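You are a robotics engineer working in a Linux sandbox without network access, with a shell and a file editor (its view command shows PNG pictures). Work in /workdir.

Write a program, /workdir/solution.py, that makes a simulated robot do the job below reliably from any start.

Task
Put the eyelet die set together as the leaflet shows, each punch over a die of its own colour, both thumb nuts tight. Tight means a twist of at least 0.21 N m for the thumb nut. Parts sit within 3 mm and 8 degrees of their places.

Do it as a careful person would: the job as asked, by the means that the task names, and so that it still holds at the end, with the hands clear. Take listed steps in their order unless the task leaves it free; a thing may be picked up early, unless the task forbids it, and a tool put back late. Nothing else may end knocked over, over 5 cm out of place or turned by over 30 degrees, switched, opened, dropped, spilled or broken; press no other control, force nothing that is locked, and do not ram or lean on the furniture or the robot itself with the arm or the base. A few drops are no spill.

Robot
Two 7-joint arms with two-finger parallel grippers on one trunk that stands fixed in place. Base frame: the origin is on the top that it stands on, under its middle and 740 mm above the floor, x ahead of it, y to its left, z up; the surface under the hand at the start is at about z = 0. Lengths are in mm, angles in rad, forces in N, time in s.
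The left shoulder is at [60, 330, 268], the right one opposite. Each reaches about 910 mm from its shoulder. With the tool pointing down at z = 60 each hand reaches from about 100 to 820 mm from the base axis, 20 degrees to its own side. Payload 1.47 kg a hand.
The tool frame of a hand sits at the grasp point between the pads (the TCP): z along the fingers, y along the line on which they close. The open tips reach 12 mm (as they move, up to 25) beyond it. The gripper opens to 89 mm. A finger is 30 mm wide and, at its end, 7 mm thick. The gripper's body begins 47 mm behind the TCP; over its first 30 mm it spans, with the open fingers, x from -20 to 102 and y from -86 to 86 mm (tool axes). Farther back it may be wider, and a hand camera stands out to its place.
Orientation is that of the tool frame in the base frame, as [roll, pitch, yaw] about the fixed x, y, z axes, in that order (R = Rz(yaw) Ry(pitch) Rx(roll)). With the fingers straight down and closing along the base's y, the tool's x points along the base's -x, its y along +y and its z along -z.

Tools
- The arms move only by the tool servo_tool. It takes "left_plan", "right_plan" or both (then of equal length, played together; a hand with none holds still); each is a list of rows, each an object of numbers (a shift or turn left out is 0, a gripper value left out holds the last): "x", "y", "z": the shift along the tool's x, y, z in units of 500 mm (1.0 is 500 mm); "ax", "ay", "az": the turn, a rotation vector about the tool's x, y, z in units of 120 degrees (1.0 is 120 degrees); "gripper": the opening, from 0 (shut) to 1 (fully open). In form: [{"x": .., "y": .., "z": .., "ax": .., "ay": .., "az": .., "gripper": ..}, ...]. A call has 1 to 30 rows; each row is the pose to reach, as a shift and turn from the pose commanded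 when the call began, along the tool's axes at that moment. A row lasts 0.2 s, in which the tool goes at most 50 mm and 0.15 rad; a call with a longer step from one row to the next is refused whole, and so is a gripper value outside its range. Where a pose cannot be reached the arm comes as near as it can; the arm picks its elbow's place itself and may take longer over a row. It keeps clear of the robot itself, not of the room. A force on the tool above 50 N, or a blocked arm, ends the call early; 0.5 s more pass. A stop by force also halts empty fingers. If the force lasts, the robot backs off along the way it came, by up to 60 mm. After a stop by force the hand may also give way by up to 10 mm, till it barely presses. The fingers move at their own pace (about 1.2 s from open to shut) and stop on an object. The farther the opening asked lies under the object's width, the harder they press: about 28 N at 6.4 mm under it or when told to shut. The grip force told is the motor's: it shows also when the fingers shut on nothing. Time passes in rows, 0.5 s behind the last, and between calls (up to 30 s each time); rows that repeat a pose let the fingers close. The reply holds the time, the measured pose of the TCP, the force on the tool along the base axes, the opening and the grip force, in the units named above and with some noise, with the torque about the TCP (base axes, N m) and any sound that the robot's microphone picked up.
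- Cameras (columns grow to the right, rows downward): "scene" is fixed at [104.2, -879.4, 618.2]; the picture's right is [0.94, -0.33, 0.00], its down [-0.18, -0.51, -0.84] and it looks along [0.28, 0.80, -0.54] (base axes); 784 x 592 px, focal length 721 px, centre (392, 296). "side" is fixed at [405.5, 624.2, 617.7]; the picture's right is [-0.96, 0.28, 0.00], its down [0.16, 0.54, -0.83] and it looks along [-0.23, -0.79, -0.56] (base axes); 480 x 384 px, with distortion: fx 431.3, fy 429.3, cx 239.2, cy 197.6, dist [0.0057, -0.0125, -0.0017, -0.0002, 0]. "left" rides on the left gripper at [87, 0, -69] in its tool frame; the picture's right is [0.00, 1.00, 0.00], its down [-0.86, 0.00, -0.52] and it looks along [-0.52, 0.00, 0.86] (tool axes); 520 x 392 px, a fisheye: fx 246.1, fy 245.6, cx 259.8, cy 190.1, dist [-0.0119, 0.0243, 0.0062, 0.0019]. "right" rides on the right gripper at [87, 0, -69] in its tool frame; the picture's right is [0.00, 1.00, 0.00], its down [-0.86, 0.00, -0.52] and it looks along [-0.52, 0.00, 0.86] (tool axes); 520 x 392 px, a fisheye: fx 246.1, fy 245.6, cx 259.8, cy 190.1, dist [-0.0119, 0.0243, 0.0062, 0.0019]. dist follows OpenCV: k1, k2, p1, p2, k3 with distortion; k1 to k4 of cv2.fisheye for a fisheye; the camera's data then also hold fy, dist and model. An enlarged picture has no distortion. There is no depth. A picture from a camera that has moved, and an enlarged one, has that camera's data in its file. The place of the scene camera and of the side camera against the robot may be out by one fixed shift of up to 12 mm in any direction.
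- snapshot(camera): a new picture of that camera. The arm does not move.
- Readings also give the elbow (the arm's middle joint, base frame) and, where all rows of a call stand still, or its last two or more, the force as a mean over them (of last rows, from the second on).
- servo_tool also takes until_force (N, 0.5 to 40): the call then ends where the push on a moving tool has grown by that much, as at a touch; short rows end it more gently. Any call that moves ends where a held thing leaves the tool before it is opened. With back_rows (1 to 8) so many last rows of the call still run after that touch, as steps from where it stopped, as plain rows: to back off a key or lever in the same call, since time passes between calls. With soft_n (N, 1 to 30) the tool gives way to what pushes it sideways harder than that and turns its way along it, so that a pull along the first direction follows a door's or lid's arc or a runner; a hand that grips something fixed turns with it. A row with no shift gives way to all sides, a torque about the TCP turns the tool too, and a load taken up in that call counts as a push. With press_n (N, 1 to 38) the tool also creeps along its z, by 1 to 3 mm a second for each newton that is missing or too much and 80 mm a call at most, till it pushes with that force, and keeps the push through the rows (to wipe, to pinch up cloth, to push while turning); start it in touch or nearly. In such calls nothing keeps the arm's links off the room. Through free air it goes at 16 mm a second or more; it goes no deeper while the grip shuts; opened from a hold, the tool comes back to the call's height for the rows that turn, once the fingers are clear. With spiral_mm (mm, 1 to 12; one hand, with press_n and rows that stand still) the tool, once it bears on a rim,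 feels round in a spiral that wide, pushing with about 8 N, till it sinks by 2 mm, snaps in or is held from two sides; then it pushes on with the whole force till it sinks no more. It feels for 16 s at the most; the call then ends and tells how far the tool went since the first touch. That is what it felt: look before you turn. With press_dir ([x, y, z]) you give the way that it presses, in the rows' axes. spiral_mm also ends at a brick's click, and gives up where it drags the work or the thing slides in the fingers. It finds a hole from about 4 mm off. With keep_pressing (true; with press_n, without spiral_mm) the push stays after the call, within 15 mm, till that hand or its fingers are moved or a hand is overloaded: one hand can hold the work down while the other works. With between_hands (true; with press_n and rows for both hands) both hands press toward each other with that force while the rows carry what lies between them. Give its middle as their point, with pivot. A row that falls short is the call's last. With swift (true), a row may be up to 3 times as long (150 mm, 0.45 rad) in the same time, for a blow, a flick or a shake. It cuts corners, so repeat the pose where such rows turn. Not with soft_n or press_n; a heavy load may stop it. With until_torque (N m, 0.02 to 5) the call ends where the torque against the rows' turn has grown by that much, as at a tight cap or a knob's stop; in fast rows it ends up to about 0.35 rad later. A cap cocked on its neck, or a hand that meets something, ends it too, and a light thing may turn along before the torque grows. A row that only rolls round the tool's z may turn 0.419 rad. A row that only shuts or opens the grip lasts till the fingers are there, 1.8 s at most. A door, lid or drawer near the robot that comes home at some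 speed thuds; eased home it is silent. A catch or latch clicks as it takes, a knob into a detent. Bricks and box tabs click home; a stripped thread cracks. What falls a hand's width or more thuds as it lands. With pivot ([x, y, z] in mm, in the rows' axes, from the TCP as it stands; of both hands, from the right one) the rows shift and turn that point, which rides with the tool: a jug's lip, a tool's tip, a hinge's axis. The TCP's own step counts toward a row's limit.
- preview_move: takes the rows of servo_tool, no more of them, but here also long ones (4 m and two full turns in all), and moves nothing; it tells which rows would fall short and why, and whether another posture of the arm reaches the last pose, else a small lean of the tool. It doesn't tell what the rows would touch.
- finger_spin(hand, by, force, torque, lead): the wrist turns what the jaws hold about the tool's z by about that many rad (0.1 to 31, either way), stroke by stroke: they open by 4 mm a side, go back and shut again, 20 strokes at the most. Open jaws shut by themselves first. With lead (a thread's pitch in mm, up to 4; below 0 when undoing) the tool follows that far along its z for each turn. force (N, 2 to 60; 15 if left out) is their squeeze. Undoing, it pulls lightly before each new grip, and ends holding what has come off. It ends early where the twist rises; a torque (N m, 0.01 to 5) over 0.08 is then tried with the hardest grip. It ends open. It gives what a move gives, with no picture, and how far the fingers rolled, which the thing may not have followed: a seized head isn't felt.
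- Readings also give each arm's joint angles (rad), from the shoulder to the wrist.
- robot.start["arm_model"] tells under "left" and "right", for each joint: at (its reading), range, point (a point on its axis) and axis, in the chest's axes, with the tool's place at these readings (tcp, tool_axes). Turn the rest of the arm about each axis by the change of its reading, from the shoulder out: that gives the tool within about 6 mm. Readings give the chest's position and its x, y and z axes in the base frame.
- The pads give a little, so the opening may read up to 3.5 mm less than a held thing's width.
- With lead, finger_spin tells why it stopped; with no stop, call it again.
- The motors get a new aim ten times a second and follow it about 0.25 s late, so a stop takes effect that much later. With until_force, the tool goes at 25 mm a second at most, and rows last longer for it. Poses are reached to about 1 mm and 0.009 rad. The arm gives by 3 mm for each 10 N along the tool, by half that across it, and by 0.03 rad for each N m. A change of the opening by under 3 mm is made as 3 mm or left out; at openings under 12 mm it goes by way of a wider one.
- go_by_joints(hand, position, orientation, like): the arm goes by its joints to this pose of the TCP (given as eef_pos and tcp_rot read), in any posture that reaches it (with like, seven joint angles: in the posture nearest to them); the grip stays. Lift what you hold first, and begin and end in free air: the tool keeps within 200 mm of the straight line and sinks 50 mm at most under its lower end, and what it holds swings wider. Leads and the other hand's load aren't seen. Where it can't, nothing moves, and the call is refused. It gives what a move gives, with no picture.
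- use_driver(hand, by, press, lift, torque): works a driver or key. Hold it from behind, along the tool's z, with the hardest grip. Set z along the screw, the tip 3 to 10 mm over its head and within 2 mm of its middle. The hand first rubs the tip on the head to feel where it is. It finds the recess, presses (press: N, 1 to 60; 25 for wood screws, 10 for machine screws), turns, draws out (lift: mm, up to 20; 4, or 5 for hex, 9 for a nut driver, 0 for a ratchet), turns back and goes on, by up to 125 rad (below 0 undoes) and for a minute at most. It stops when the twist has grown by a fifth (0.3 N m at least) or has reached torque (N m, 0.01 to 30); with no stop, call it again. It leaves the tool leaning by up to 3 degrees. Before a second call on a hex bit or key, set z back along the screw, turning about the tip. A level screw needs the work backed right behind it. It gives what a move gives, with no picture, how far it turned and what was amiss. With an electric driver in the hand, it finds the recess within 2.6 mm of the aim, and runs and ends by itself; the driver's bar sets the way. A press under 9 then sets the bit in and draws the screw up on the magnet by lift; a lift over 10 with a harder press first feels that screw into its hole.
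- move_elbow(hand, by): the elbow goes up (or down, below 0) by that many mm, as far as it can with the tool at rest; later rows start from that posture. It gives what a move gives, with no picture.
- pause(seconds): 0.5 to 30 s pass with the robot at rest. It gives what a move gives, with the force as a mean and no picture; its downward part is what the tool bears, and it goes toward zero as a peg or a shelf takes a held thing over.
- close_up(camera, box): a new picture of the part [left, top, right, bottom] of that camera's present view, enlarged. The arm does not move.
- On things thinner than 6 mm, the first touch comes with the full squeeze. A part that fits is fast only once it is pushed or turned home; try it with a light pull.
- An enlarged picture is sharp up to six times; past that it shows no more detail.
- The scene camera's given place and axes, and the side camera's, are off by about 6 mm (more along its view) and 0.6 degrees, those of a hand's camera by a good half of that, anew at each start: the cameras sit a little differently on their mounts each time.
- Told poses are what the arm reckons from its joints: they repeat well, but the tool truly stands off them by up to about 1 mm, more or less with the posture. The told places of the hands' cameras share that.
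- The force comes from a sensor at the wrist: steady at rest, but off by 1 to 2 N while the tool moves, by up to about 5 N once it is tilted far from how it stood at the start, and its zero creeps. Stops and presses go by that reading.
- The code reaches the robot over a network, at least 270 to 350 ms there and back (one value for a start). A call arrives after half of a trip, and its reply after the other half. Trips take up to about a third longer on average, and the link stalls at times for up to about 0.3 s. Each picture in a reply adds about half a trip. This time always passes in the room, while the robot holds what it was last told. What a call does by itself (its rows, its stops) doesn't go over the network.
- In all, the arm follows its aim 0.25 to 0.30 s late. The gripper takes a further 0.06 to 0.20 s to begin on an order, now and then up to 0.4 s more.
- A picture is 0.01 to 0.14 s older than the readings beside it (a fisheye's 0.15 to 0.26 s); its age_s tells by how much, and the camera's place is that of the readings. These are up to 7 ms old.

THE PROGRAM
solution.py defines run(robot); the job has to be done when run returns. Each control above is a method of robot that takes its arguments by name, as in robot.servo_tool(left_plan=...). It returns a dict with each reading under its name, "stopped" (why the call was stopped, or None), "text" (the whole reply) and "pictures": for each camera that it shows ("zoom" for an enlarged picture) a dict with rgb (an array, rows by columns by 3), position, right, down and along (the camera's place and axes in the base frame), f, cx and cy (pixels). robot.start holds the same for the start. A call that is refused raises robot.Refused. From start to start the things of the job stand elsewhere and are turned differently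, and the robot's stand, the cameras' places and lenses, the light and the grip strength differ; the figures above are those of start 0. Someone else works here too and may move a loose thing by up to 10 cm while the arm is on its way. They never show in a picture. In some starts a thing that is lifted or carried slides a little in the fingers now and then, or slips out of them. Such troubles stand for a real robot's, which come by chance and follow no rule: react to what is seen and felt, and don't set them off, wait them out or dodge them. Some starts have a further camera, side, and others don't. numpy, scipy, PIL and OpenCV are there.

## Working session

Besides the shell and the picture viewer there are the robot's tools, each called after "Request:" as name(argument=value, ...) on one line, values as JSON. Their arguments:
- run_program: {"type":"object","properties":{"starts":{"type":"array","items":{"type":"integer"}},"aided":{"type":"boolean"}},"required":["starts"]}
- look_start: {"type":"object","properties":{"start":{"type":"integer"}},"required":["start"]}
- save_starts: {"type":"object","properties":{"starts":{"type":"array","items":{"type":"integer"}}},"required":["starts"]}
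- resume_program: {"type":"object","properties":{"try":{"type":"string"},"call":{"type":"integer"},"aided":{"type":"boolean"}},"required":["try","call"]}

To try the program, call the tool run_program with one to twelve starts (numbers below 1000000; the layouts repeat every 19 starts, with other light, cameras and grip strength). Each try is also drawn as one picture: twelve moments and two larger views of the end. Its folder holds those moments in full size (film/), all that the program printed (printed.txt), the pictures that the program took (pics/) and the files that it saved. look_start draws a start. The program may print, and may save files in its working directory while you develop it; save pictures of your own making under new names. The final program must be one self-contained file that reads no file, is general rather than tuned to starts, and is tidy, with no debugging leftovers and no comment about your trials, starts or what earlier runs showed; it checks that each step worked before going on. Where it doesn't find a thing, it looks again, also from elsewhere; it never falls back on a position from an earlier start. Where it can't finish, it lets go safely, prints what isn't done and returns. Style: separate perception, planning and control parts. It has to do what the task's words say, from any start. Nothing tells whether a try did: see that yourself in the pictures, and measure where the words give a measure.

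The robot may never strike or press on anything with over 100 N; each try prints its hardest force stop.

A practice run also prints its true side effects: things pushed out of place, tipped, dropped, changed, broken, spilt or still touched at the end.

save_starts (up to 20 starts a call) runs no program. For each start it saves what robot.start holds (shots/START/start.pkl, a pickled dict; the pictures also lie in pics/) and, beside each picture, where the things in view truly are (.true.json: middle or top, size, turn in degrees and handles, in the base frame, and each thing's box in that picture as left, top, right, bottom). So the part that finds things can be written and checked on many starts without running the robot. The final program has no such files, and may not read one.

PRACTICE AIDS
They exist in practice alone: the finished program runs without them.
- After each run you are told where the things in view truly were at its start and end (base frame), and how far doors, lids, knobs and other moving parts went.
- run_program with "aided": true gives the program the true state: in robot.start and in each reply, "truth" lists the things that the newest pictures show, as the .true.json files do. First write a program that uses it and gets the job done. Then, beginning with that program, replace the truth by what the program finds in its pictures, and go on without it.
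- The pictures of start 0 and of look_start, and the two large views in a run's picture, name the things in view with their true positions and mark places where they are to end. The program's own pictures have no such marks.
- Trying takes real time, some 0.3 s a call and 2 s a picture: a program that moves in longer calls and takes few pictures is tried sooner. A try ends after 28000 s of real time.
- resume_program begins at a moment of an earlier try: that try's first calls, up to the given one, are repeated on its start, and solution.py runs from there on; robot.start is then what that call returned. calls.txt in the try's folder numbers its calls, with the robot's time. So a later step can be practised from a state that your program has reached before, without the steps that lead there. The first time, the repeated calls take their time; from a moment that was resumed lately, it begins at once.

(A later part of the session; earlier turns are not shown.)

```bash
cd /workdir && cat src/42_grasps.py
```

```text
@dataclass(eq=False)
class Grip:
    """A part's pose in the tool frame, the width between the pads, and a cost for weakness."""

    shape: Shape
    held: np.ndarray
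    width: float
    cost: float = 0.0
    fits_seat: bool = True

    def load(self):
        skin = apply(self.held, self.shape.skin)
        return Body(np.c_[skin, np.zeros(len(skin))])

    def body(self):
        return Body(np.vstack([hand_spheres(self.width), self.load.spheres]))


def held_across(shape, anchor, depth, x=0.0, lean=0.0):
    """The part's pose in the hand with a height of its axis so deep behind the finger tips."""
    place = shift(x, 0, tip_reach(shape.grip_width) - depth)
    return place @ turn(Y, np.radians(lean)) @ turn(X, np.pi) @ shift(z=-anchor)


TURNING_GRIP = Grip(NUT, held_across(NUT, 3.0, 0.0), NUT.grip_width)
TURNING_GAP = NUT.grip_width + 12


def side_grips(shape):
    """Grips across the part, with its axis leaning in the plane of the pads."""
    low, high = shape.grip_span
    tip = tip_reach(shape.grip_width)
    contact = np.outer(np.arange(low + 0.25, high, 0.5), Z)
    anchors = {(low + high) / 2, max((low + high) / 2, high - 8)}
    leans = [0, 15, 30, 40, 50, 60, 75, 90, 105, 120, 135] if shape.is_round else [0, 15, 28]
    leans = sorted({sign * lean for lean in leans for sign in (-1, 1)})
    offsets, depths = np.arange(-3, 4) * 3.5, (2, 3.3, 5, 8, 12)
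    for anchor, lean, x, depth in itertools.product(sorted(anchors), leans, offsets, depths):
        held = held_across(shape, anchor, depth, x, lean)
        points = apply(held, contact)
        inside = np.minimum(PAD_HALF_WIDTH - 1 - np.abs(points[:, 0]), tip - points[:, 2])
        hold = 0.5 * ramp(inside, 1, 4).sum()
        if hold > (4.4 if shape.is_round else 3.4):
            weakness = max(0.0, 1 - hold / min(high - low - 2.5, 18))
            cost = 10 * weakness + 0.15 * abs(x) + 0.06 * abs(lean) + 0.05 * depth
            cost += 3 * (lean != 0 and not shape.is_round)
            fits_seat = lean == 0 if shape is NUT else shape is not TOPPLED_FENCE
            yield Grip(shape, held, shape.grip_width, cost, fits_seat)


def end_grips(shape):
    """Grips on the two faces of a round part's thickest piece, for parts in a tight spot."""
    low, high = shape.grip_span
    radii = shape.profile[:, 0]
    neck = radii[radii < radii.max()].max(initial=0)
    depth = -(neck + 1.3) if neck else 3.0
    if radii.max() + depth > 2.5:
        for angle, x in itertools.product((-np.pi / 2, np.pi / 2), (0, -5, 5, -10, 10)):
            held = (shift(x, 0, tip_reach(high - low) - depth) @ turn(X, angle)
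                    @ shift(z=-(low + high) / 2))
            yield Grip(shape, held, high - low, 20 + 0.3 * abs(x), False)


def shank_grips(shape):
    """Grips on a punch's shank that keep clear of its head, for when that is hemmed in."""
    shank, head = replace(shape, grip_width=2 * SHANK_RADIUS, grip_span=(15, 31)), shape.solids[-1]
    for grip in side_grips(shank):
        if hand_body(grip.width).clearance(inverse(grip.held)[None], [head], 2)[0] >= 2:
            yield replace(grip, shape=shape, cost=grip.cost + 12, fits_seat=False)


@functools.lru_cache(maxsize=None)
def grips_for(shape):
    """All the ways to hold a part, the best first."""
    grips = list(side_grips(shape))
    if shape.is_round:
        grips += end_grips(shape)
    if shape in PUNCHES:
        grips += shank_grips(shape)
    if shape is HOLDER:
        grips += [replace(grip, held=grip.held @ turn(Z, np.pi)) for grip in grips]
    return sorted(grips, key=lambda grip: grip.cost)


def alike_poses(shape, frame):
    """The poses in which the part cannot be told from itself in this one."""
    if not shape.is_round:
        return frame @ turn(Z, circle_angles(1 if shape is HOLDER else 2))
    axis = frame[:3, 2]
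    toward = Z if abs(axis[2]) < 0.995 else frame[:3, 0]
    frames = frame_along(axis, toward, frame[:3, 3]) @ turn(Z, circle_angles(24))
    if shape.has_equal_ends:
        return np.vstack([frames, frames @ shift(z=shape.height) @ turn(X, np.pi)])
    return frames


@dataclass
class Goals:
    """Poses in which a part may be let go, with the height it then falls and a cost for that."""

    places: np.ndarray
    drops: np.ndarray
    costs: np.ndarray

    @classmethod
    def above(cls, places, drops):
        lifted = np.vstack([shift(z=drop) @ places for drop in drops])
        return cls(lifted, np.repeat(drops, len(places)),
                   np.repeat(1.5 * np.arange(len(drops)), len(places)))


@dataclass
class Visit:
    """The hand at a low pose with its fingers open by the gap, and its way to travel height."""

    way: list
    gap: float
    drop: float
    cost: float

    @property
    def tool(self):
        return self.way[0]

    @property
    def hover(self):
        return self.way[-1]


def ways_up(tool, body, may_slant):
    """Ways from a low pose to travel height: straight up, or first back along the fingers."""
    yield [tool, body.lifted(tool)]
    for back in (60, 130) if may_slant else ():
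        free = shift(z=15) @ tool
        out = free @ shift(z=-back)
        yield [tool, free, out, body.lifted(out)]


def way_is_clear(arm, way, grip, gap, solids, least):
    """Whether the open hand, and the part in the closed one, can go along the way."""
    tools = np.stack([tool for a, b in zip(way, way[1:]) for tool in between(a, b, 9.0, 1.0)])
    return (hand_body(gap).clearance(tools, solids, least).min() >= least
            and grip.load.clearance(tools[1:], MAST[1:], 2).min() >= 2
            and np.isfinite(postures(arm, np.stack(way[1:]), solids)[1]).all())


def best_visit(arm, grip, goals, solids, part=None, margin=1.2):
    """The best way to let the part go at one of the goals, or to take it if it is handed in."""
    tools = goals.places @ inverse(grip.held)
    index = np.flatnonzero(tools[:, 2, 2] < -0.3)
    index = index[hand_body(grip.width).clearance(tools[index], [TABLE], margin) >= margin]
    if not len(index):
        return None
    around = near_solids(solids, tools[0, :3, 3], 340)
    index = index[hand_body(grip.width).clearance(tools[index], around, margin) >= margin]
    least, openings = (margin + 1.3, ((14, 0), (8, 1))) if part else (margin + 0.3, ((7, 0),))
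    options = []
    for opening, surcharge in openings:
        hand, own = hand_body(grip.width + opening), part.solids if part else []
        free = index[hand.clearance(tools[index], around + own, margin) >= margin]
        room = hand.clearance(shift(z=4) @ tools[free], around, 5.2)
        options += [(i, grip.width + opening, goals.costs[i] + surcharge + 1.5 * (5.2 - clear))
                    for i, clear in zip(free, room) if clear >= least]
    if not options:
        return None
    index, gaps, costs = map(np.array, zip(*options))
    joints, strain = postures(arm, tools[index], solids)
    costs += strain + 0.3 * effort(joints, arm.joints) + 2 * np.arccos(-tools[index, 2, 2].clip(-1))
    costs += 5 * out_of_sight(apply(goals.places[0], grip.shape.middle), tools[index], around)
    for k in np.argsort(costs)[:min(8, np.isfinite(costs).sum())]:
        for way in ways_up(tools[index[k]], grip.body, part is not None):
            if way_is_clear(arm, way, grip, gaps[k], solids, least):
                return Visit(way, gaps[k], goals.drops[index[k]], costs[k] + 2 * (len(way) - 2))
    return None


@dataclass
class Transfer:
    """How a part is gripped and taken, and where it is put down if it does not go to its seat."""

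    grip: Grip
    pick: Visit
    cost: float
    rest: np.ndarray = None


def plan_transfer(arm, part, grips, goals, solids, choices=8):
    """The best of the first few grips that can both take the part and let it go at a goal."""
    picks, transfers = Goals.above(alike_poses(part.shape, part.pose), [0.0]), []
    for grip in grips:
        if (goals.places @ inverse(grip.held))[:, 2, 2].min() > -0.3:
            continue
        pick = best_visit(arm, grip, picks, solids, part)
        place = pick and best_visit(arm, grip, goals, solids)
        if place:
            transfers.append(Transfer(grip, pick, grip.cost + pick.cost + place.cost))
        if len(transfers) == choices:
            break
    return min(transfers, key=lambda transfer: transfer.cost, default=None)


def plan_stroke(arm, grip, place, solids):
    """For a nut: its pose at the start of the longest clear clockwise turn, and that angle."""
    places = alike_poses(NUT, place)[:24][::-1]
    tools = places @ inverse(grip.held)
    joints, costs = postures(arm, tools, solids)
    clear = hand_body(TURNING_GAP).clearance(shift(z=4) @ tools, solids, 5) >= 5
    clear &= np.isfinite(costs) & (np.abs(joints[:, 6]) < 2.5)
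    goes_on = clear & np.roll(clear, -1) & (np.abs(np.roll(joints[:, 6], -1) - joints[:, 6]) < 1)
    lengths = [np.argmin(np.roll(goes_on, -first)) for first in range(len(places))]
    return places[np.argmax(lengths)], max(lengths) // 2 * np.pi / 6


def seat_goals(seat, shoe):
    return Goals.above(alike_poses(seat.shape, shoe @ seat.pose), seat.drops)


def plan_seating(arm, seat, bench, as_it_is):
    """How to let the held part go in its seat; if so wished, without turning it any more."""
    grip, solids, place = arm.grip, bench.obstacles(), bench.shoe @ seat.pose
    anyhow = seat_goals(seat, bench.shoe)
    if seat.shape is NUT:
        anyhow = Goals.above(plan_stroke(arm, grip, place, solids)[0][None], seat.drops)
    unturned = Goals.above(tool_over(place, 0.0, arm.pose, grip)[None] @ grip.held, seat.drops)
    return (as_it_is and (best_visit(arm, grip, unturned, solids)
                          or best_visit(arm, grip, unturned, solids, margin=0.2))
            or best_visit(arm, grip, anyhow, solids)
            or best_visit(arm, grip, anyhow, solids, margin=0.2))


def rest_goals(shape, rest):
    """How to let a part go on the table; a toppled fence is rolled so as to tip onto its foot."""
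    if shape is TOPPLED_FENCE:
        rolled = shift(*shape.middle) @ turn(X, 0.9) @ shift(*-shape.middle)
        return Goals.above(alike_poses(shape, rest) @ rolled, range(4, 30, 3))
    may_topple = shape.is_round and rest[2, 2] > 0.9 and shape.height > 20
    return Goals.above(alike_poses(shape, rest), (0.8, 2.5, 4) if may_topple else (0.8, 5, 10, 16))


def stances(shape):
    """How the part may be left on the table, each with tool poses that it may need there."""
    if not shape.is_round:
        tool = inverse(grips_for(shape)[0].held)
        return [(stance, [stance @ tool]) for stance in turn(Z, circle_angles(8))]
    anchor = np.mean(shape.grip_span)
    leaning = inverse(np.stack([held_across(shape, anchor, 3, -7, 33),
                                held_across(shape, anchor, 3, 5, -55)]))
    upright = [(np.eye(4), np.vstack([way @ leaning for way in turn(Z, circle_angles(8))]))]
    if shape in (COLLAR, NUT):
        return upright
    on_side = Relief([]).settle(Thing(shape, turn(Y, np.pi / 2) @ shift(*-shape.middle)))
    lying = [(stance, stance @ turn(Z, [0, np.pi]) @ leaning)
             for stance in turn(Z, circle_angles(8)) @ on_side]
    return lying if shape in PUNCHES else upright + lying


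def resting_poses(shape, arms, solids):
    """For each stance, the part's pose at a handy place with room for it and for the hand."""
    spots = pose(position=grid(np.arange(150, 501, 16), np.arange(-320, 321, 16), [0]))
    around = [solid for solid in solids if solid is not TABLE]
    footprint = Body(np.c_[shape.skin, np.zeros(len(shape.skin))])
    scores, poses = [], []
    for stance, tools in stances(shape):
        room = footprint.clearance(spots @ stance, around, 40)
        index = np.repeat(np.flatnonzero(room > 6), len(tools))
        if not len(index):
            continue
        tools = spots[index] @ np.resize(tools, (len(index), 4, 4))
        merit = room[index] + 4 * hand_body(shape.grip_width + 14).clearance(tools, around, 12)
        merit -= 0.04 * norm(spots[index, :3, 3] - [320, 0, 0])
        best = np.argsort(-merit)[:200]
        strain = np.minimum([postures(arm, tools[best], solids)[1] for arm in arms], 50)
        merit = merit[best] - strain.min(0) - 0.1 * strain.max(0)
        scores.append(merit.max() + 100 * (stance[2, 2] > 0.9))
        poses.append(spots[index[best[merit.argmax()]]] @ stance)
    return [poses[index] for index in np.argsort(scores)[::-1]]


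def plan_move(arm, arms, part, seat, bench, stops):
    """The arm's next transfer of a part that gets to its seat with so many stops at most.

    From a stop on the table, any of the arms may take the part on.
    """
    solids = bench.obstacles(without=part)
    rests = resting_poses(seat.shape, arms, solids) if stops else []

    @functools.cache
    def leads_on(index, stops):
        return any(onward(other, Thing(seat.shape, rests[index]), fewer, 1)
                   for fewer in range(stops + 1) for other in arms)

    def onward(mover, thing, stops, choices):
        grips = grips_for(thing.shape)
        if stops == 0:
            seating, goals = [grip for grip in grips if grip.fits_seat], seat_goals(seat, bench.shoe)
            return plan_transfer(mover, thing, seating, goals, solids, choices)
        for index, rest in enumerate(rests):
            if leads_on(index, stops - 1):
                goals = rest_goals(thing.shape, rest)
                first = plan_transfer(mover, thing, grips, goals, solids, choices)
                if first:
                    return replace(first, rest=rest)
        return None

    return onward(arm, part, stops, 8)


def plan_lay_down(arm, rest, solids):
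    """Where and how to leave the part in the hand: in this pose if it can be, else as it comes."""
    grip = arm.grip
    rests = resting_poses(grip.shape, [arm], solids)
    for place in [rest] * (rest is not None) + rests:
        visit = best_visit(arm, grip, rest_goals(grip.shape, place), solids)
        if visit:
            return place, visit
    spot = rests[0][:3, 3] if rests else arm.pose[:3, 3]
    sunk = shift(*(spot - 500 * Z - apply(arm.pose @ grip.held, grip.shape.middle))) @ arm.pose
    tool = grip.body.lifted(sunk, 1.0)
    return tool @ grip.held, Visit([tool, grip.body.lifted(tool)], grip.width + 7, 0.0, 0.0)


def plan_drag(arm, part, solids):
    """The shut fingers' pose on a part's top, and the way that draws it into the open; or None."""
    skin = apply(part.pose, part.shape.skin)
    top = skin[skin[:, 2] > skin[:, 2].max() - 1.5].mean(0)
    walls = [solid for solid in solids if solid.corners()[:, 2].max() > skin[:, 2].min() + 3]
    headings, outline = direction(np.pi / 2, circle_angles(16)), Body(np.c_[skin, 0 * skin[:, 0]])
    room = sum(np.minimum(30, outline.clearance(pose(position=length * headings), walls, 30))
               for length in (7, 14, 21, 28))
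    offsets = pose(position=grid([0, -7, 7, -14, 14], [0, -4, 4], [0]))
    tools = np.vstack([tool @ offsets for tool in frame_along(-Z, headings, top + tip_reach(0) * Z)])
    strain = postures(arm, tools, solids)[1] + 0.4 * norm(tools[:, :2, 3] - top[:2])
    for way in 28 * headings[np.argsort(-room)[:4]]:
        clear = np.min([hand_body(0).clearance(shift(*(share * way)) @ tools, solids, 1.5)
                        for share in (0, 0.5, 1)], 0) >= 1.5
        costs = np.where(clear, strain - np.abs(tools[:, :3, 0] @ way) / 7, np.inf)
        if np.isfinite(costs.min()):
            return tools[costs.argmin()], way
    return None


def tool_over(place, height, tool, grip):
    """The tool pose, nearest to this one, that has the held part square above the place."""
    heading = (inverse(place) @ tool @ grip.held)[:2, 0]
    spin = np.arctan2(heading[1], heading[0])
    if not grip.shape.is_round:
        spin = np.round(spin / np.pi) * np.pi
    return place @ shift(z=height) @ turn(Z, spin) @ inverse(grip.held)
```

```bash
cd /workdir && cat src/60_job.py src/51_skills.py
```

```text
# ======================================================================================
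# The job
# ======================================================================================

class Job:
    """The leaflet's steps in their order, each tried again after a setback."""

    ATTEMPTS, SURVEYS, ARM_CHANGE = 10, 5, 6.0
    SURVEY_ROWS, SURVEY_COLUMNS = (490, 300, 110), {"left": (410, 280, 150),
                                                    "right": (20, -110, -240, -370, -500)}

    def __init__(self, robot):
        self.worker = Worker(robot)
        self.bench, self.surveys, self.tight = self.worker.bench, 0, set()

    def persist(self, action, *arguments):
        """Repeat an action until it reports that it is done."""
        for _ in range(self.ATTEMPTS):
            try:
                self.worker.recover()
                if action(*arguments):
                    return True
            except (Setback, self.worker.arm.robot.Refused) as setback:
                print(f"Trying again: {setback}")
        return False

    def survey(self):
        """Look over the whole bench with both hands; later surveys add views from elsewhere."""
        worker, bench, views = self.worker, self.bench, []
        if self.surveys == self.SURVEYS:
            return False
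        self.surveys += 1
        for arm in worker.arms[::-1]:
            worker.use(arm)
            targets = [(x, y) for row, x in enumerate(self.SURVEY_ROWS)
                       for y in self.SURVEY_COLUMNS[arm.side][::(-1) ** row]]
            own = worker.sweep(targets, 1 if self.surveys == 1 else 2)
            if not own:
                raise Setback(f"the {arm.side} hand cannot get a look at the bench")
            arm.camera.balance(own)
            views += own
        if not bench.find_die_set(views, bench.AREA):
            raise Setback("the die shoe is not to be seen")
        for arm in worker.arms:
            if not any(self.calibrate(arm) for _ in range(3)):
                raise Setback(f"the {arm.side} camera could not be calibrated")
        bench.take_stock(views)
        return True

    def calibrate(self, arm):
        """Find out, once, how the arm's camera sits on its mount; returns whether it is known."""
        if not arm.camera.is_calibrated:
            self.worker.use(arm)
            views = self.worker.look(self.bench.shoe[:3, 3] + 30 * Z, 300, 122, 5, varied=True)
            found = calibrate(arm.camera, self.bench.die_set, views) if len(views) > 2 else None
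            if found and found.match > 0.45:
                arm.camera.is_calibrated, self.bench.shoe = True, found.pose
        return arm.camera.is_calibrated

    def choose(self, parts, seat, arms):
        """The part, the arm and the move that get the seat filled best, or None."""
        for stops in range(3):
            options = [(part, arm, plan_move(arm, self.worker.arms, part, seat, self.bench, stops))
                       for part in parts for arm in arms]
            costs = [move.cost + self.ARM_CHANGE * (arm is not self.worker.arm) if move else np.inf
                     for _, arm, move in options]
            if min(costs) < np.inf:
                return options[np.argmin(costs)]
        return None

    def fill(self, seat):
        """Bring a part one move nearer to the seat; returns whether it is in."""
        worker, bench = self.worker, self.bench
        if worker.unchecked is seat and worker.check_seat(seat):
            return True
        if not bench.candidates(seat):
            self.survey()
            return False
        part = self.go_and_see(seat)
        if off_seat(part, seat, bench.shoe) < 2:
            bench.note_filled(seat)
            return True
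        choice = self.choose([part], seat, [worker.arm])
        if choice is None:
            worker.drag(part)
            return False
        move = choice[-1]
        worker.pick(part, move)
        if move.rest is not None:
            worker.put_down(move.rest)
            return False
        worker.set_in(seat)
        if not worker.check_seat(seat):
            raise Setback(f"the {seat.shape.name} is not down in its seat")
        return True

    def go_and_see(self, seat):
        """Bring the better arm to the best part for the seat; returns it as seen from close by."""
        worker, bench = self.worker, self.bench
        parts = bench.candidates(seat)
        nearest = min(worker.arms, key=lambda arm: norm(arm.kinematics.shoulder - parts[0].centre))
        expected, arm, _ = self.choose(parts, seat, worker.arms) or (parts[0], nearest, None)
        worker.use(arm)
        views = worker.look_closely(expected, 3)
        part = bench.inspect(expected, views) if len(views) > 1 else None
        if part is None:
            bench.forget(expected)
            if is_convincing(expected):
                worker.disturbed.append(expected.centre)
            raise Setback(f"there is no {seat.shape.name} to be seen where one was expected")
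        return part

    def fasten(self):
        """Bring the nuts down evenly, so that the plate does not tip, and tighten them by turns."""
        first, second = NUT_SEATS
        for seat, clearance in ((first, 1.0), (second, -1.5), (first, -1.5)):
            if not self.persist(self.worker.run_nut, seat, clearance):
                return
        for seat in (first, second, first):
            self.tight.discard(seat)
            if self.persist(self.worker.tighten, seat):
                self.tight.add(seat)

    def work(self):
        if not self.persist(self.survey):
            return
        for step in STEPS:
            for seat in step * 2:
                if seat not in self.bench.filled:
                    self.persist(self.fill, seat)
            if any(seat not in self.bench.filled for seat in step):
                return
        self.fasten()

    def leave(self):
        for arm in self.worker.arms:
            self.worker.park(arm)
        return True

    def report(self):
        for seat in SEATS:
            if seat not in self.bench.filled:
                print(f"Not done: the {seat.shape.name} at {seat.place[0]} mm is not in place.")
            elif seat.shape is NUT and seat not in self.tight:
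                print(f"Not done: the thumb nut at {seat.place[0]} mm is not tight.")
        if len(self.tight) == len(NUT_SEATS):
            print("The die set is together and both nuts are tight.")


def run(robot):
    job = Job(robot)
    try:
        job.work()
    finally:
        job.worker.disturbed.clear()
        job.persist(job.leave)
        job.report()
class Worker:
    """The robot at the bench, with one arm at work and the other parked."""

    SEARCH = ((0, 0), (1.2, 0), (-1.2, 0), (0, 1), (0, -1), (2.4, 0), (-2.4, 0), (0, 2), (0, -2),
              (3.6, 0), (-3.6, 0), (0, 0))
    SNUG, TWISTS = 0.12, (0.29, 0.29, 0.28, 0.27, 0.26, 0.25, 0.24, 0.23)

    def __init__(self, robot):
        self.arms = [Arm(robot, side) for side in ("right", "left")]
        self.arm, self.bench = self.arms[0], Bench()
        self.way_back, self.disturbed, self.unchecked = [], [], None

    # Getting about

    def go(self, goal):
        self.arm.raise_elbow()
        route = plan_route(self.arm, goal, self.arm.body, self.bench.obstacles())
        if route is None:
            self.arm.troubles.append(goal)
            raise OutOfReach("there is no clear way for the arm")
        self.arm.follow(route)

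    def park(self, arm):
        if norm(arm.pose[:3, 3] - arm.park[:3, 3]) > 20:
            self.arm = arm
            self.go(arm.park)

    def use(self, arm):
        for other in self.arms:
            if other is not arm:
                self.park(other)
        self.arm = arm

    def descend(self, way):
        """Feel along a way, from its end at travel height down to its first pose."""
        for above, below in zip(way[:0:-1], way[-2::-1]):
            self.way_back.insert(0, above)
            if self.arm.feel(below):
                self.arm.troubles.append(way[0])
                self.disturbed.append(way[0][:3, 3])
                raise Setback("the hand met something on its way down")

    def withdraw(self):
        """Go back up to travel height the way the hand came, gently at first."""
        arm = self.arm
        way, self.way_back = self.way_back[:-1], []
        if way:
            arm.move(*way, step=10)
        top = arm.body.lifted(arm.pose)
        rise = top[2, 3] - arm.pose[2, 3]
        if rise > 5:
            heights = np.cumsum([3, 5, 7, 10, 15] + [20] * 10)
            with contextlib.suppress(OutOfReach):
                arm.play(list(shift(z=np.r_[heights[heights < rise], rise]) @ arm.pose))

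    def recover(self):
        """Come back to an empty hand at travel height, and look over what has been disturbed."""
        arm = self.arm
        if arm.grip:
            arm.set_gap(0)
            if not arm.holds:
                self.disturbed.append(arm.pose[:3, 3])
                arm.grip = None
        self.withdraw()
        if arm.grip:
            self.put_down()
        while self.disturbed:
            self.look_around(self.disturbed.pop())

    # Looking

    def look(self, target, distance, half_width, count, varied=False):
        """Views of the target from up to so many directions."""
        arm, views = self.arm, []
        solids = self.bench.obstacles()
        for tool in plan_looks(arm, target, distance, count, solids, arm.body, varied):
            with contextlib.suppress(OutOfReach):
                self.go(tool)
                views.append(arm.view(target, half_width))
        return views

    def look_closely(self, thing, count):
        half_width = max(85, thing.shape.reach + 25)
        return self.look(thing.centre, max(240, 2.3 * half_width), half_width, count)

    def sweep(self, targets, count=1):
        """Wide views of all the targets on the table that the arm can get a look at."""
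        return [view for x, y in targets for view in self.look(np.r_[x, y, 0.0], 380, 165, count)]

    def look_around(self, point):
        """Find anew what lies within a hand's length of the point."""
        point = np.r_[np.clip(point[0], 130, 520), point[1], 10]
        views = self.sweep(point[:2] + 60 * np.array([[1, 1], [1, -1], [-1, -1], [-1, 1]]))
        if views:
            self.bench.update(views, point, 170, 1.0)

    def step_aside(self):
        """Move a wide plate in the hand out of the camera's sight of what is below it."""
        arm, solids = self.arm, self.bench.obstacles()
        tools = arm.pose @ shift(y=[-80, 80, -60, 60])
        costs = postures(arm, tools, solids)[1] + [0, 0, 3, 3]
        costs[arm.body.clearance(tools, solids, 3) < 3] = np.inf
        if np.isinf(costs.min()):
            arm.troubles.append(arm.pose)
            raise Setback("there is no room to look past the plate")
        arm.move(tools[costs.argmin()])

    def sight_die_set(self, seat):
        """The die set as the camera shows it from where the hand is."""
        arm, bench, here = self.arm, self.bench, self.arm.pose
        if arm.grip and arm.grip.shape in (HOLDER, STRIKER):
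            self.step_aside()
        in_the_way = gripper_at(arm.pose, arm.gap)
        if arm.grip:
            in_the_way += Thing(arm.grip.shape, arm.pose @ arm.grip.held).solids
        view = arm.view(apply(bench.shoe, np.multiply(seat.place, [0.5, 0.5, 1])), 115)
        found = fit_die_set(bench.die_set, [view], [solid.grown(2) for solid in in_the_way])
        if found.match < 0.42 or found.evidence < 30:
            self.disturbed.append(bench.die_set.centre)
            raise Setback("the die set is not where it was")
        if arm.pose is not here:
            arm.move(here)
        bench.shoe = levelled(found.pose)
        return found.pose

    def sight_held_part(self, just_gripped=False):
        """Measure how the part sits between the fingers; returns how well the picture matches."""
        arm, grip = self.arm, self.arm.grip
        if not arm.holds:
            raise Setback(f"the {grip.shape.name} is not in the hand")
        part = Thing(grip.shape, arm.pose @ grip.held)
        view = arm.view(part.centre, grip.shape.reach + 16)
        around = near_solids(self.bench.obstacles(), part.centre, 120)
        found = fit_in_hand(part, view, around + gripper_at(arm.pose, grip.width), just_gripped)
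        if found.match > 0.35 and found.evidence > 10:
            arm.grip = replace(grip, held=inverse(arm.pose) @ found.pose)
        return found.match

    def check_seat(self, seat):
        """Whether the part is down in its seat; one that is stuck on its way counts as loose."""
        bench = self.bench
        expected = Thing(seat.shape, bench.shoe @ seat.pose)
        views = self.look_closely(expected, 2)
        if not views:
            raise Setback("the seat cannot be seen")
        die_set = fit_die_set(bench.die_set, views, expected.solids)
        part = fit_at_seat(die_set, seat, views)
        self.unchecked = None
        if part.match > 0.4 and part.evidence > 15 and off_seat(part, seat, die_set.pose) < 2.5:
            bench.shoe = levelled(die_set.pose)
            bench.note_filled(seat)
        elif is_convincing(part):
            bench.forget_near(part.centre)
            bench.parts.append(part)
        else:
            self.disturbed.append(expected.centre)
        return seat in bench.filled

    # Handling

    def pick(self, part, transfer):
        arm, grip, visit = self.arm, transfer.grip, transfer.pick
        arm.set_gap(visit.gap)
        self.go(visit.hover)
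        occluders = self.bench.obstacles(without=part) + gripper_at(arm.pose, arm.gap)
        seen = refine(part, [arm.view(part.centre, part.shape.reach + 30)], [1, 1, 0, 0, 0, 0],
                      occluders, COARSE_TO_FINE[2:-1])
        if seen.match < 0.2 and seen.evidence < -8:
            self.disturbed.append(part.centre)
            raise Setback(f"the {part.shape.name} has been moved")
        correction = (seen.centre - part.centre) * (seen.match > 0.4)
        self.descend([shift(*correction) @ tool for tool in visit.way])
        arm.set_gap(0)
        arm.grip, least_match = grip, 0.0 if part.shape.is_round else 0.45
        if arm.holds:
            self.bench.take(part)
        if not arm.holds or self.sight_held_part(just_gripped=True) < least_match:
            arm.troubles.append(visit.tool)
            self.disturbed.append(part.centre)
            self.let_go(visit.gap)
            raise Setback(f"the fingers did not get a good hold of the {part.shape.name}")
        self.withdraw()

    def let_go(self, gap):
        self.arm.grip = None
        self.arm.set_gap(gap)
        self.withdraw()

    def put_down(self, rest=None):
        """Leave the held part on the table, at another spot if something is in the way."""
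        arm, shape, unknown = self.arm, self.arm.grip.shape, []
        while True:
            self.sight_held_part()
            rest, visit = plan_lay_down(arm, rest, self.bench.obstacles() + unknown)
            self.go(visit.hover)
            if not arm.feel(shift(z=12) @ visit.tool):
                arm.feel(visit.tool, step=2.5)
            if arm.pose[2, 3] < visit.tool[2, 3] + 4.5:
                break
            spot = apply(rest, shape.middle)
            self.disturbed.append(spot)
            if len(unknown) == 2:
                break
            unknown.append(cylinder(shape.reach + 20, (0, 50), *spot[:2]))
            rest = None
            self.withdraw()
        self.bench.parts.append(Thing(shape, rest, match=1.0, evidence=500.0))
        self.let_go(visit.gap)

    def drag(self, part):
        """Draw a part that cannot be gripped into the open, with the finger tips on its top."""
        arm = self.arm
        plan = plan_drag(arm, part, self.bench.obstacles(without=part))
        if plan is None:
            raise Setback(f"the {part.shape.name} cannot be reached where it lies")
        tool, way = plan
        arm.set_gap(0)
        self.go(arm.body.lifted(tool))
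        self.disturbed.append(part.centre)
        if arm.feel(shift(z=-4) @ tool, step=3):
            arm.move(shift(z=-0.6 if part.shape.is_round else -2.5) @ arm.pose)
            arm.move(shift(*way) @ arm.pose, step=3, until_force=2 * arm.TOUCH)

    def hover_over(self, seat):
        """Hold the part high above its seat; returns the visit planned and the seat's pose."""
        arm, place = self.arm, None
        for _ in range(4):
            visit = plan_seating(arm, seat, self.bench, as_it_is=place is not None)
            if visit is None:
                break
            if place is not None and not differ(arm.pose, visit.hover, 20, 0.2):
                return visit, place
            self.go(visit.hover)
            place = self.sight_die_set(seat) @ seat.pose
            self.sight_held_part()
        raise Setback(f"held like this, the {seat.shape.name} cannot go to its seat")

    def height_over(self, place):
        return (inverse(place) @ self.arm.pose @ self.arm.grip.held)[2, 3]

    def sink(self, place, drop):
        """Feel on toward the drop for as long as the part goes down; returns how far it has got."""
        arm, height, before = self.arm, self.height_over(place), np.inf
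        while before - height > 1.0:
            blocked = arm.feel(shift(z=drop - height) @ arm.pose, step=2.5)
            height, before = self.height_over(place), height
            if not blocked or height < max(drop, 0) + 2:
                break
        return height

    def insert(self, seat, place, drop):
        """Lower the part into its seat, feeling for the opening if it meets the rim.

        After a touch all moves are relative, so that the hand stays where the rim has led it.
        """
        arm = self.arm
        arm.move(tool_over(place, seat.depth + 4, arm.pose, arm.grip), step=3)
        sideways = frame_along(Z, np.cross(arm.pose[:3, 1], Z))
        for nudge in np.diff(self.SEARCH, axis=0):
            if self.sink(place, drop) < max(seat.guided - seat.place[2], drop + 2):
                return
            arm.move(shift(z=3) @ arm.pose, step=3)
            arm.feel(shift(*rotate(sideways, [*nudge, 0])) @ arm.pose)
        raise Setback(f"the {seat.shape.name} does not go in")

    def set_in(self, seat):
        """Take the held part to its seat and leave it there."""
        arm, self.unchecked = self.arm, seat
        visit, place = self.hover_over(seat)
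        arm.move(tool_over(place, self.height_over(place), arm.pose, arm.grip), step=10)
        if arm.feel(tool_over(place, seat.depth + 8, arm.pose, arm.grip)):
            raise Setback("the hand met something above the seat")
        place = self.sight_die_set(seat) @ seat.pose
        self.sight_held_part()
        self.insert(seat, place, visit.drop)
        if seat.shape is NUT:
            self.start_thread(place)
        self.let_go(visit.gap)

    def start_thread(self, place):
        """Give the nut that bears on its stud a first turn, about its own axis."""
        arm = self.arm
        _, angle = plan_stroke(arm, arm.grip, place, self.bench.obstacles())
        angles = np.arange(0.12, angle + 0.06, 0.12)
        places = arm.pose @ arm.grip.held @ turn(Z, -angles)
        places = shift(z=-THREAD_LEAD * angles) @ places
        arm.play(list(places @ inverse(arm.grip.held)), until_torque=self.SNUG)

    # Turning the nuts

    def reach_for_nut(self, seat):
        """Bring the better placed hand over the nut.

        Returns its pose for turning the nut, and the angle by which it can turn from there.
        """
        down = shift(*seat.place[:2], COLLAR_TOP)
        strokes = {arm: plan_stroke(arm, TURNING_GRIP, self.bench.shoe @ down,
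                                    self.bench.obstacles()) for arm in self.arms}
        arm = max(strokes, key=lambda arm: min(strokes[arm][1], 2.0) + 0.1 * (arm is self.arm))
        start, stroke = strokes[arm]
        if stroke < 1:
            raise Setback("there is no room to turn the nut")
        self.use(arm)
        arm.set_gap(TURNING_GAP)
        self.go(arm.body.lifted(start @ inverse(TURNING_GRIP.held), TRAVEL_HEIGHT + 10))
        tool = tool_over(self.sight_die_set(seat) @ down, 0.0, arm.pose, TURNING_GRIP)
        arm.move(shift(z=arm.pose[2, 3] - tool[2, 3]) @ tool)
        return tool, stroke

    def feel_height(self, gap, expected):
        """Lower the finger tips onto a surface; returns how far above the expected level it is."""
        arm, above = self.arm, self.arm.pose
        level = expected + tip_reach(gap)
        arm.set_gap(gap)
        touched = arm.feel(shift(z=level - 5 - above[2, 3]) @ above, step=2)
        height = arm.pose[2, 3] - level
        arm.move(above, step=10)
        arm.set_gap(TURNING_GAP)
        if not touched:
            raise Setback("the fingers felt nothing below them")
        return height

    @contextlib.contextmanager
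    def holding_nut(self):
        """Grip the nut for one stroke, and turn the open hand back after it."""
        arm, start, wrist = self.arm, self.arm.pose, self.arm.joints[6]
        try:
            arm.set_gap(0)
            if abs(arm.gap - NUT.grip_width) > 3:
                raise Setback("the fingers did not close on the nut")
            yield
        finally:
            arm.set_gap(TURNING_GAP)
        arm.screw(-abs(arm.joints[6] - wrist), 0.4)
        arm.move(start)

    def run_nut(self, seat, clearance):
        """Run the nut down until it is only so far above its collar, or comes snug."""
        tool, stroke = self.reach_for_nut(seat)
        plate = self.feel_height(NUT.grip_width + 6.5, COLLAR_TOP - COLLAR.height)
        if abs(plate) > 5:
            raise Setback("the fingers did not get past the nut")
        for _ in range(3):
            nut = self.feel_height(13.0, COLLAR_TOP + NUT.height)
            angle = (nut - plate - clearance) / THREAD_LEAD
            if angle < 2.5:
                return True
            self.descend([tool, self.arm.pose])
            count = int(angle / stroke) + 1
            for _ in range(count):
                with self.holding_nut():
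                    if self.arm.screw(angle / count, 0.3, until_torque=self.SNUG):
                        return True
            self.arm.move(self.way_back.pop(), step=10)
        raise Setback("the nut does not go down")

    def tighten(self, seat):
        """Turn the nut on in small steps until the wrist has shown thrice that it is tight."""
        tool, _ = self.reach_for_nut(seat)
        arm, proofs = self.arm, 0
        self.descend([tool, arm.pose])
        for twist in self.TWISTS:
            untwisted = arm.moment[2]
            with self.holding_nut():
                for _ in range(18):
                    arm.screw(0.055, 0.3)
                    proofs += arm.moment[2] - untwisted > twist
                    if proofs == 3:
                        return True
        raise Setback("the nut does not come tight")
```

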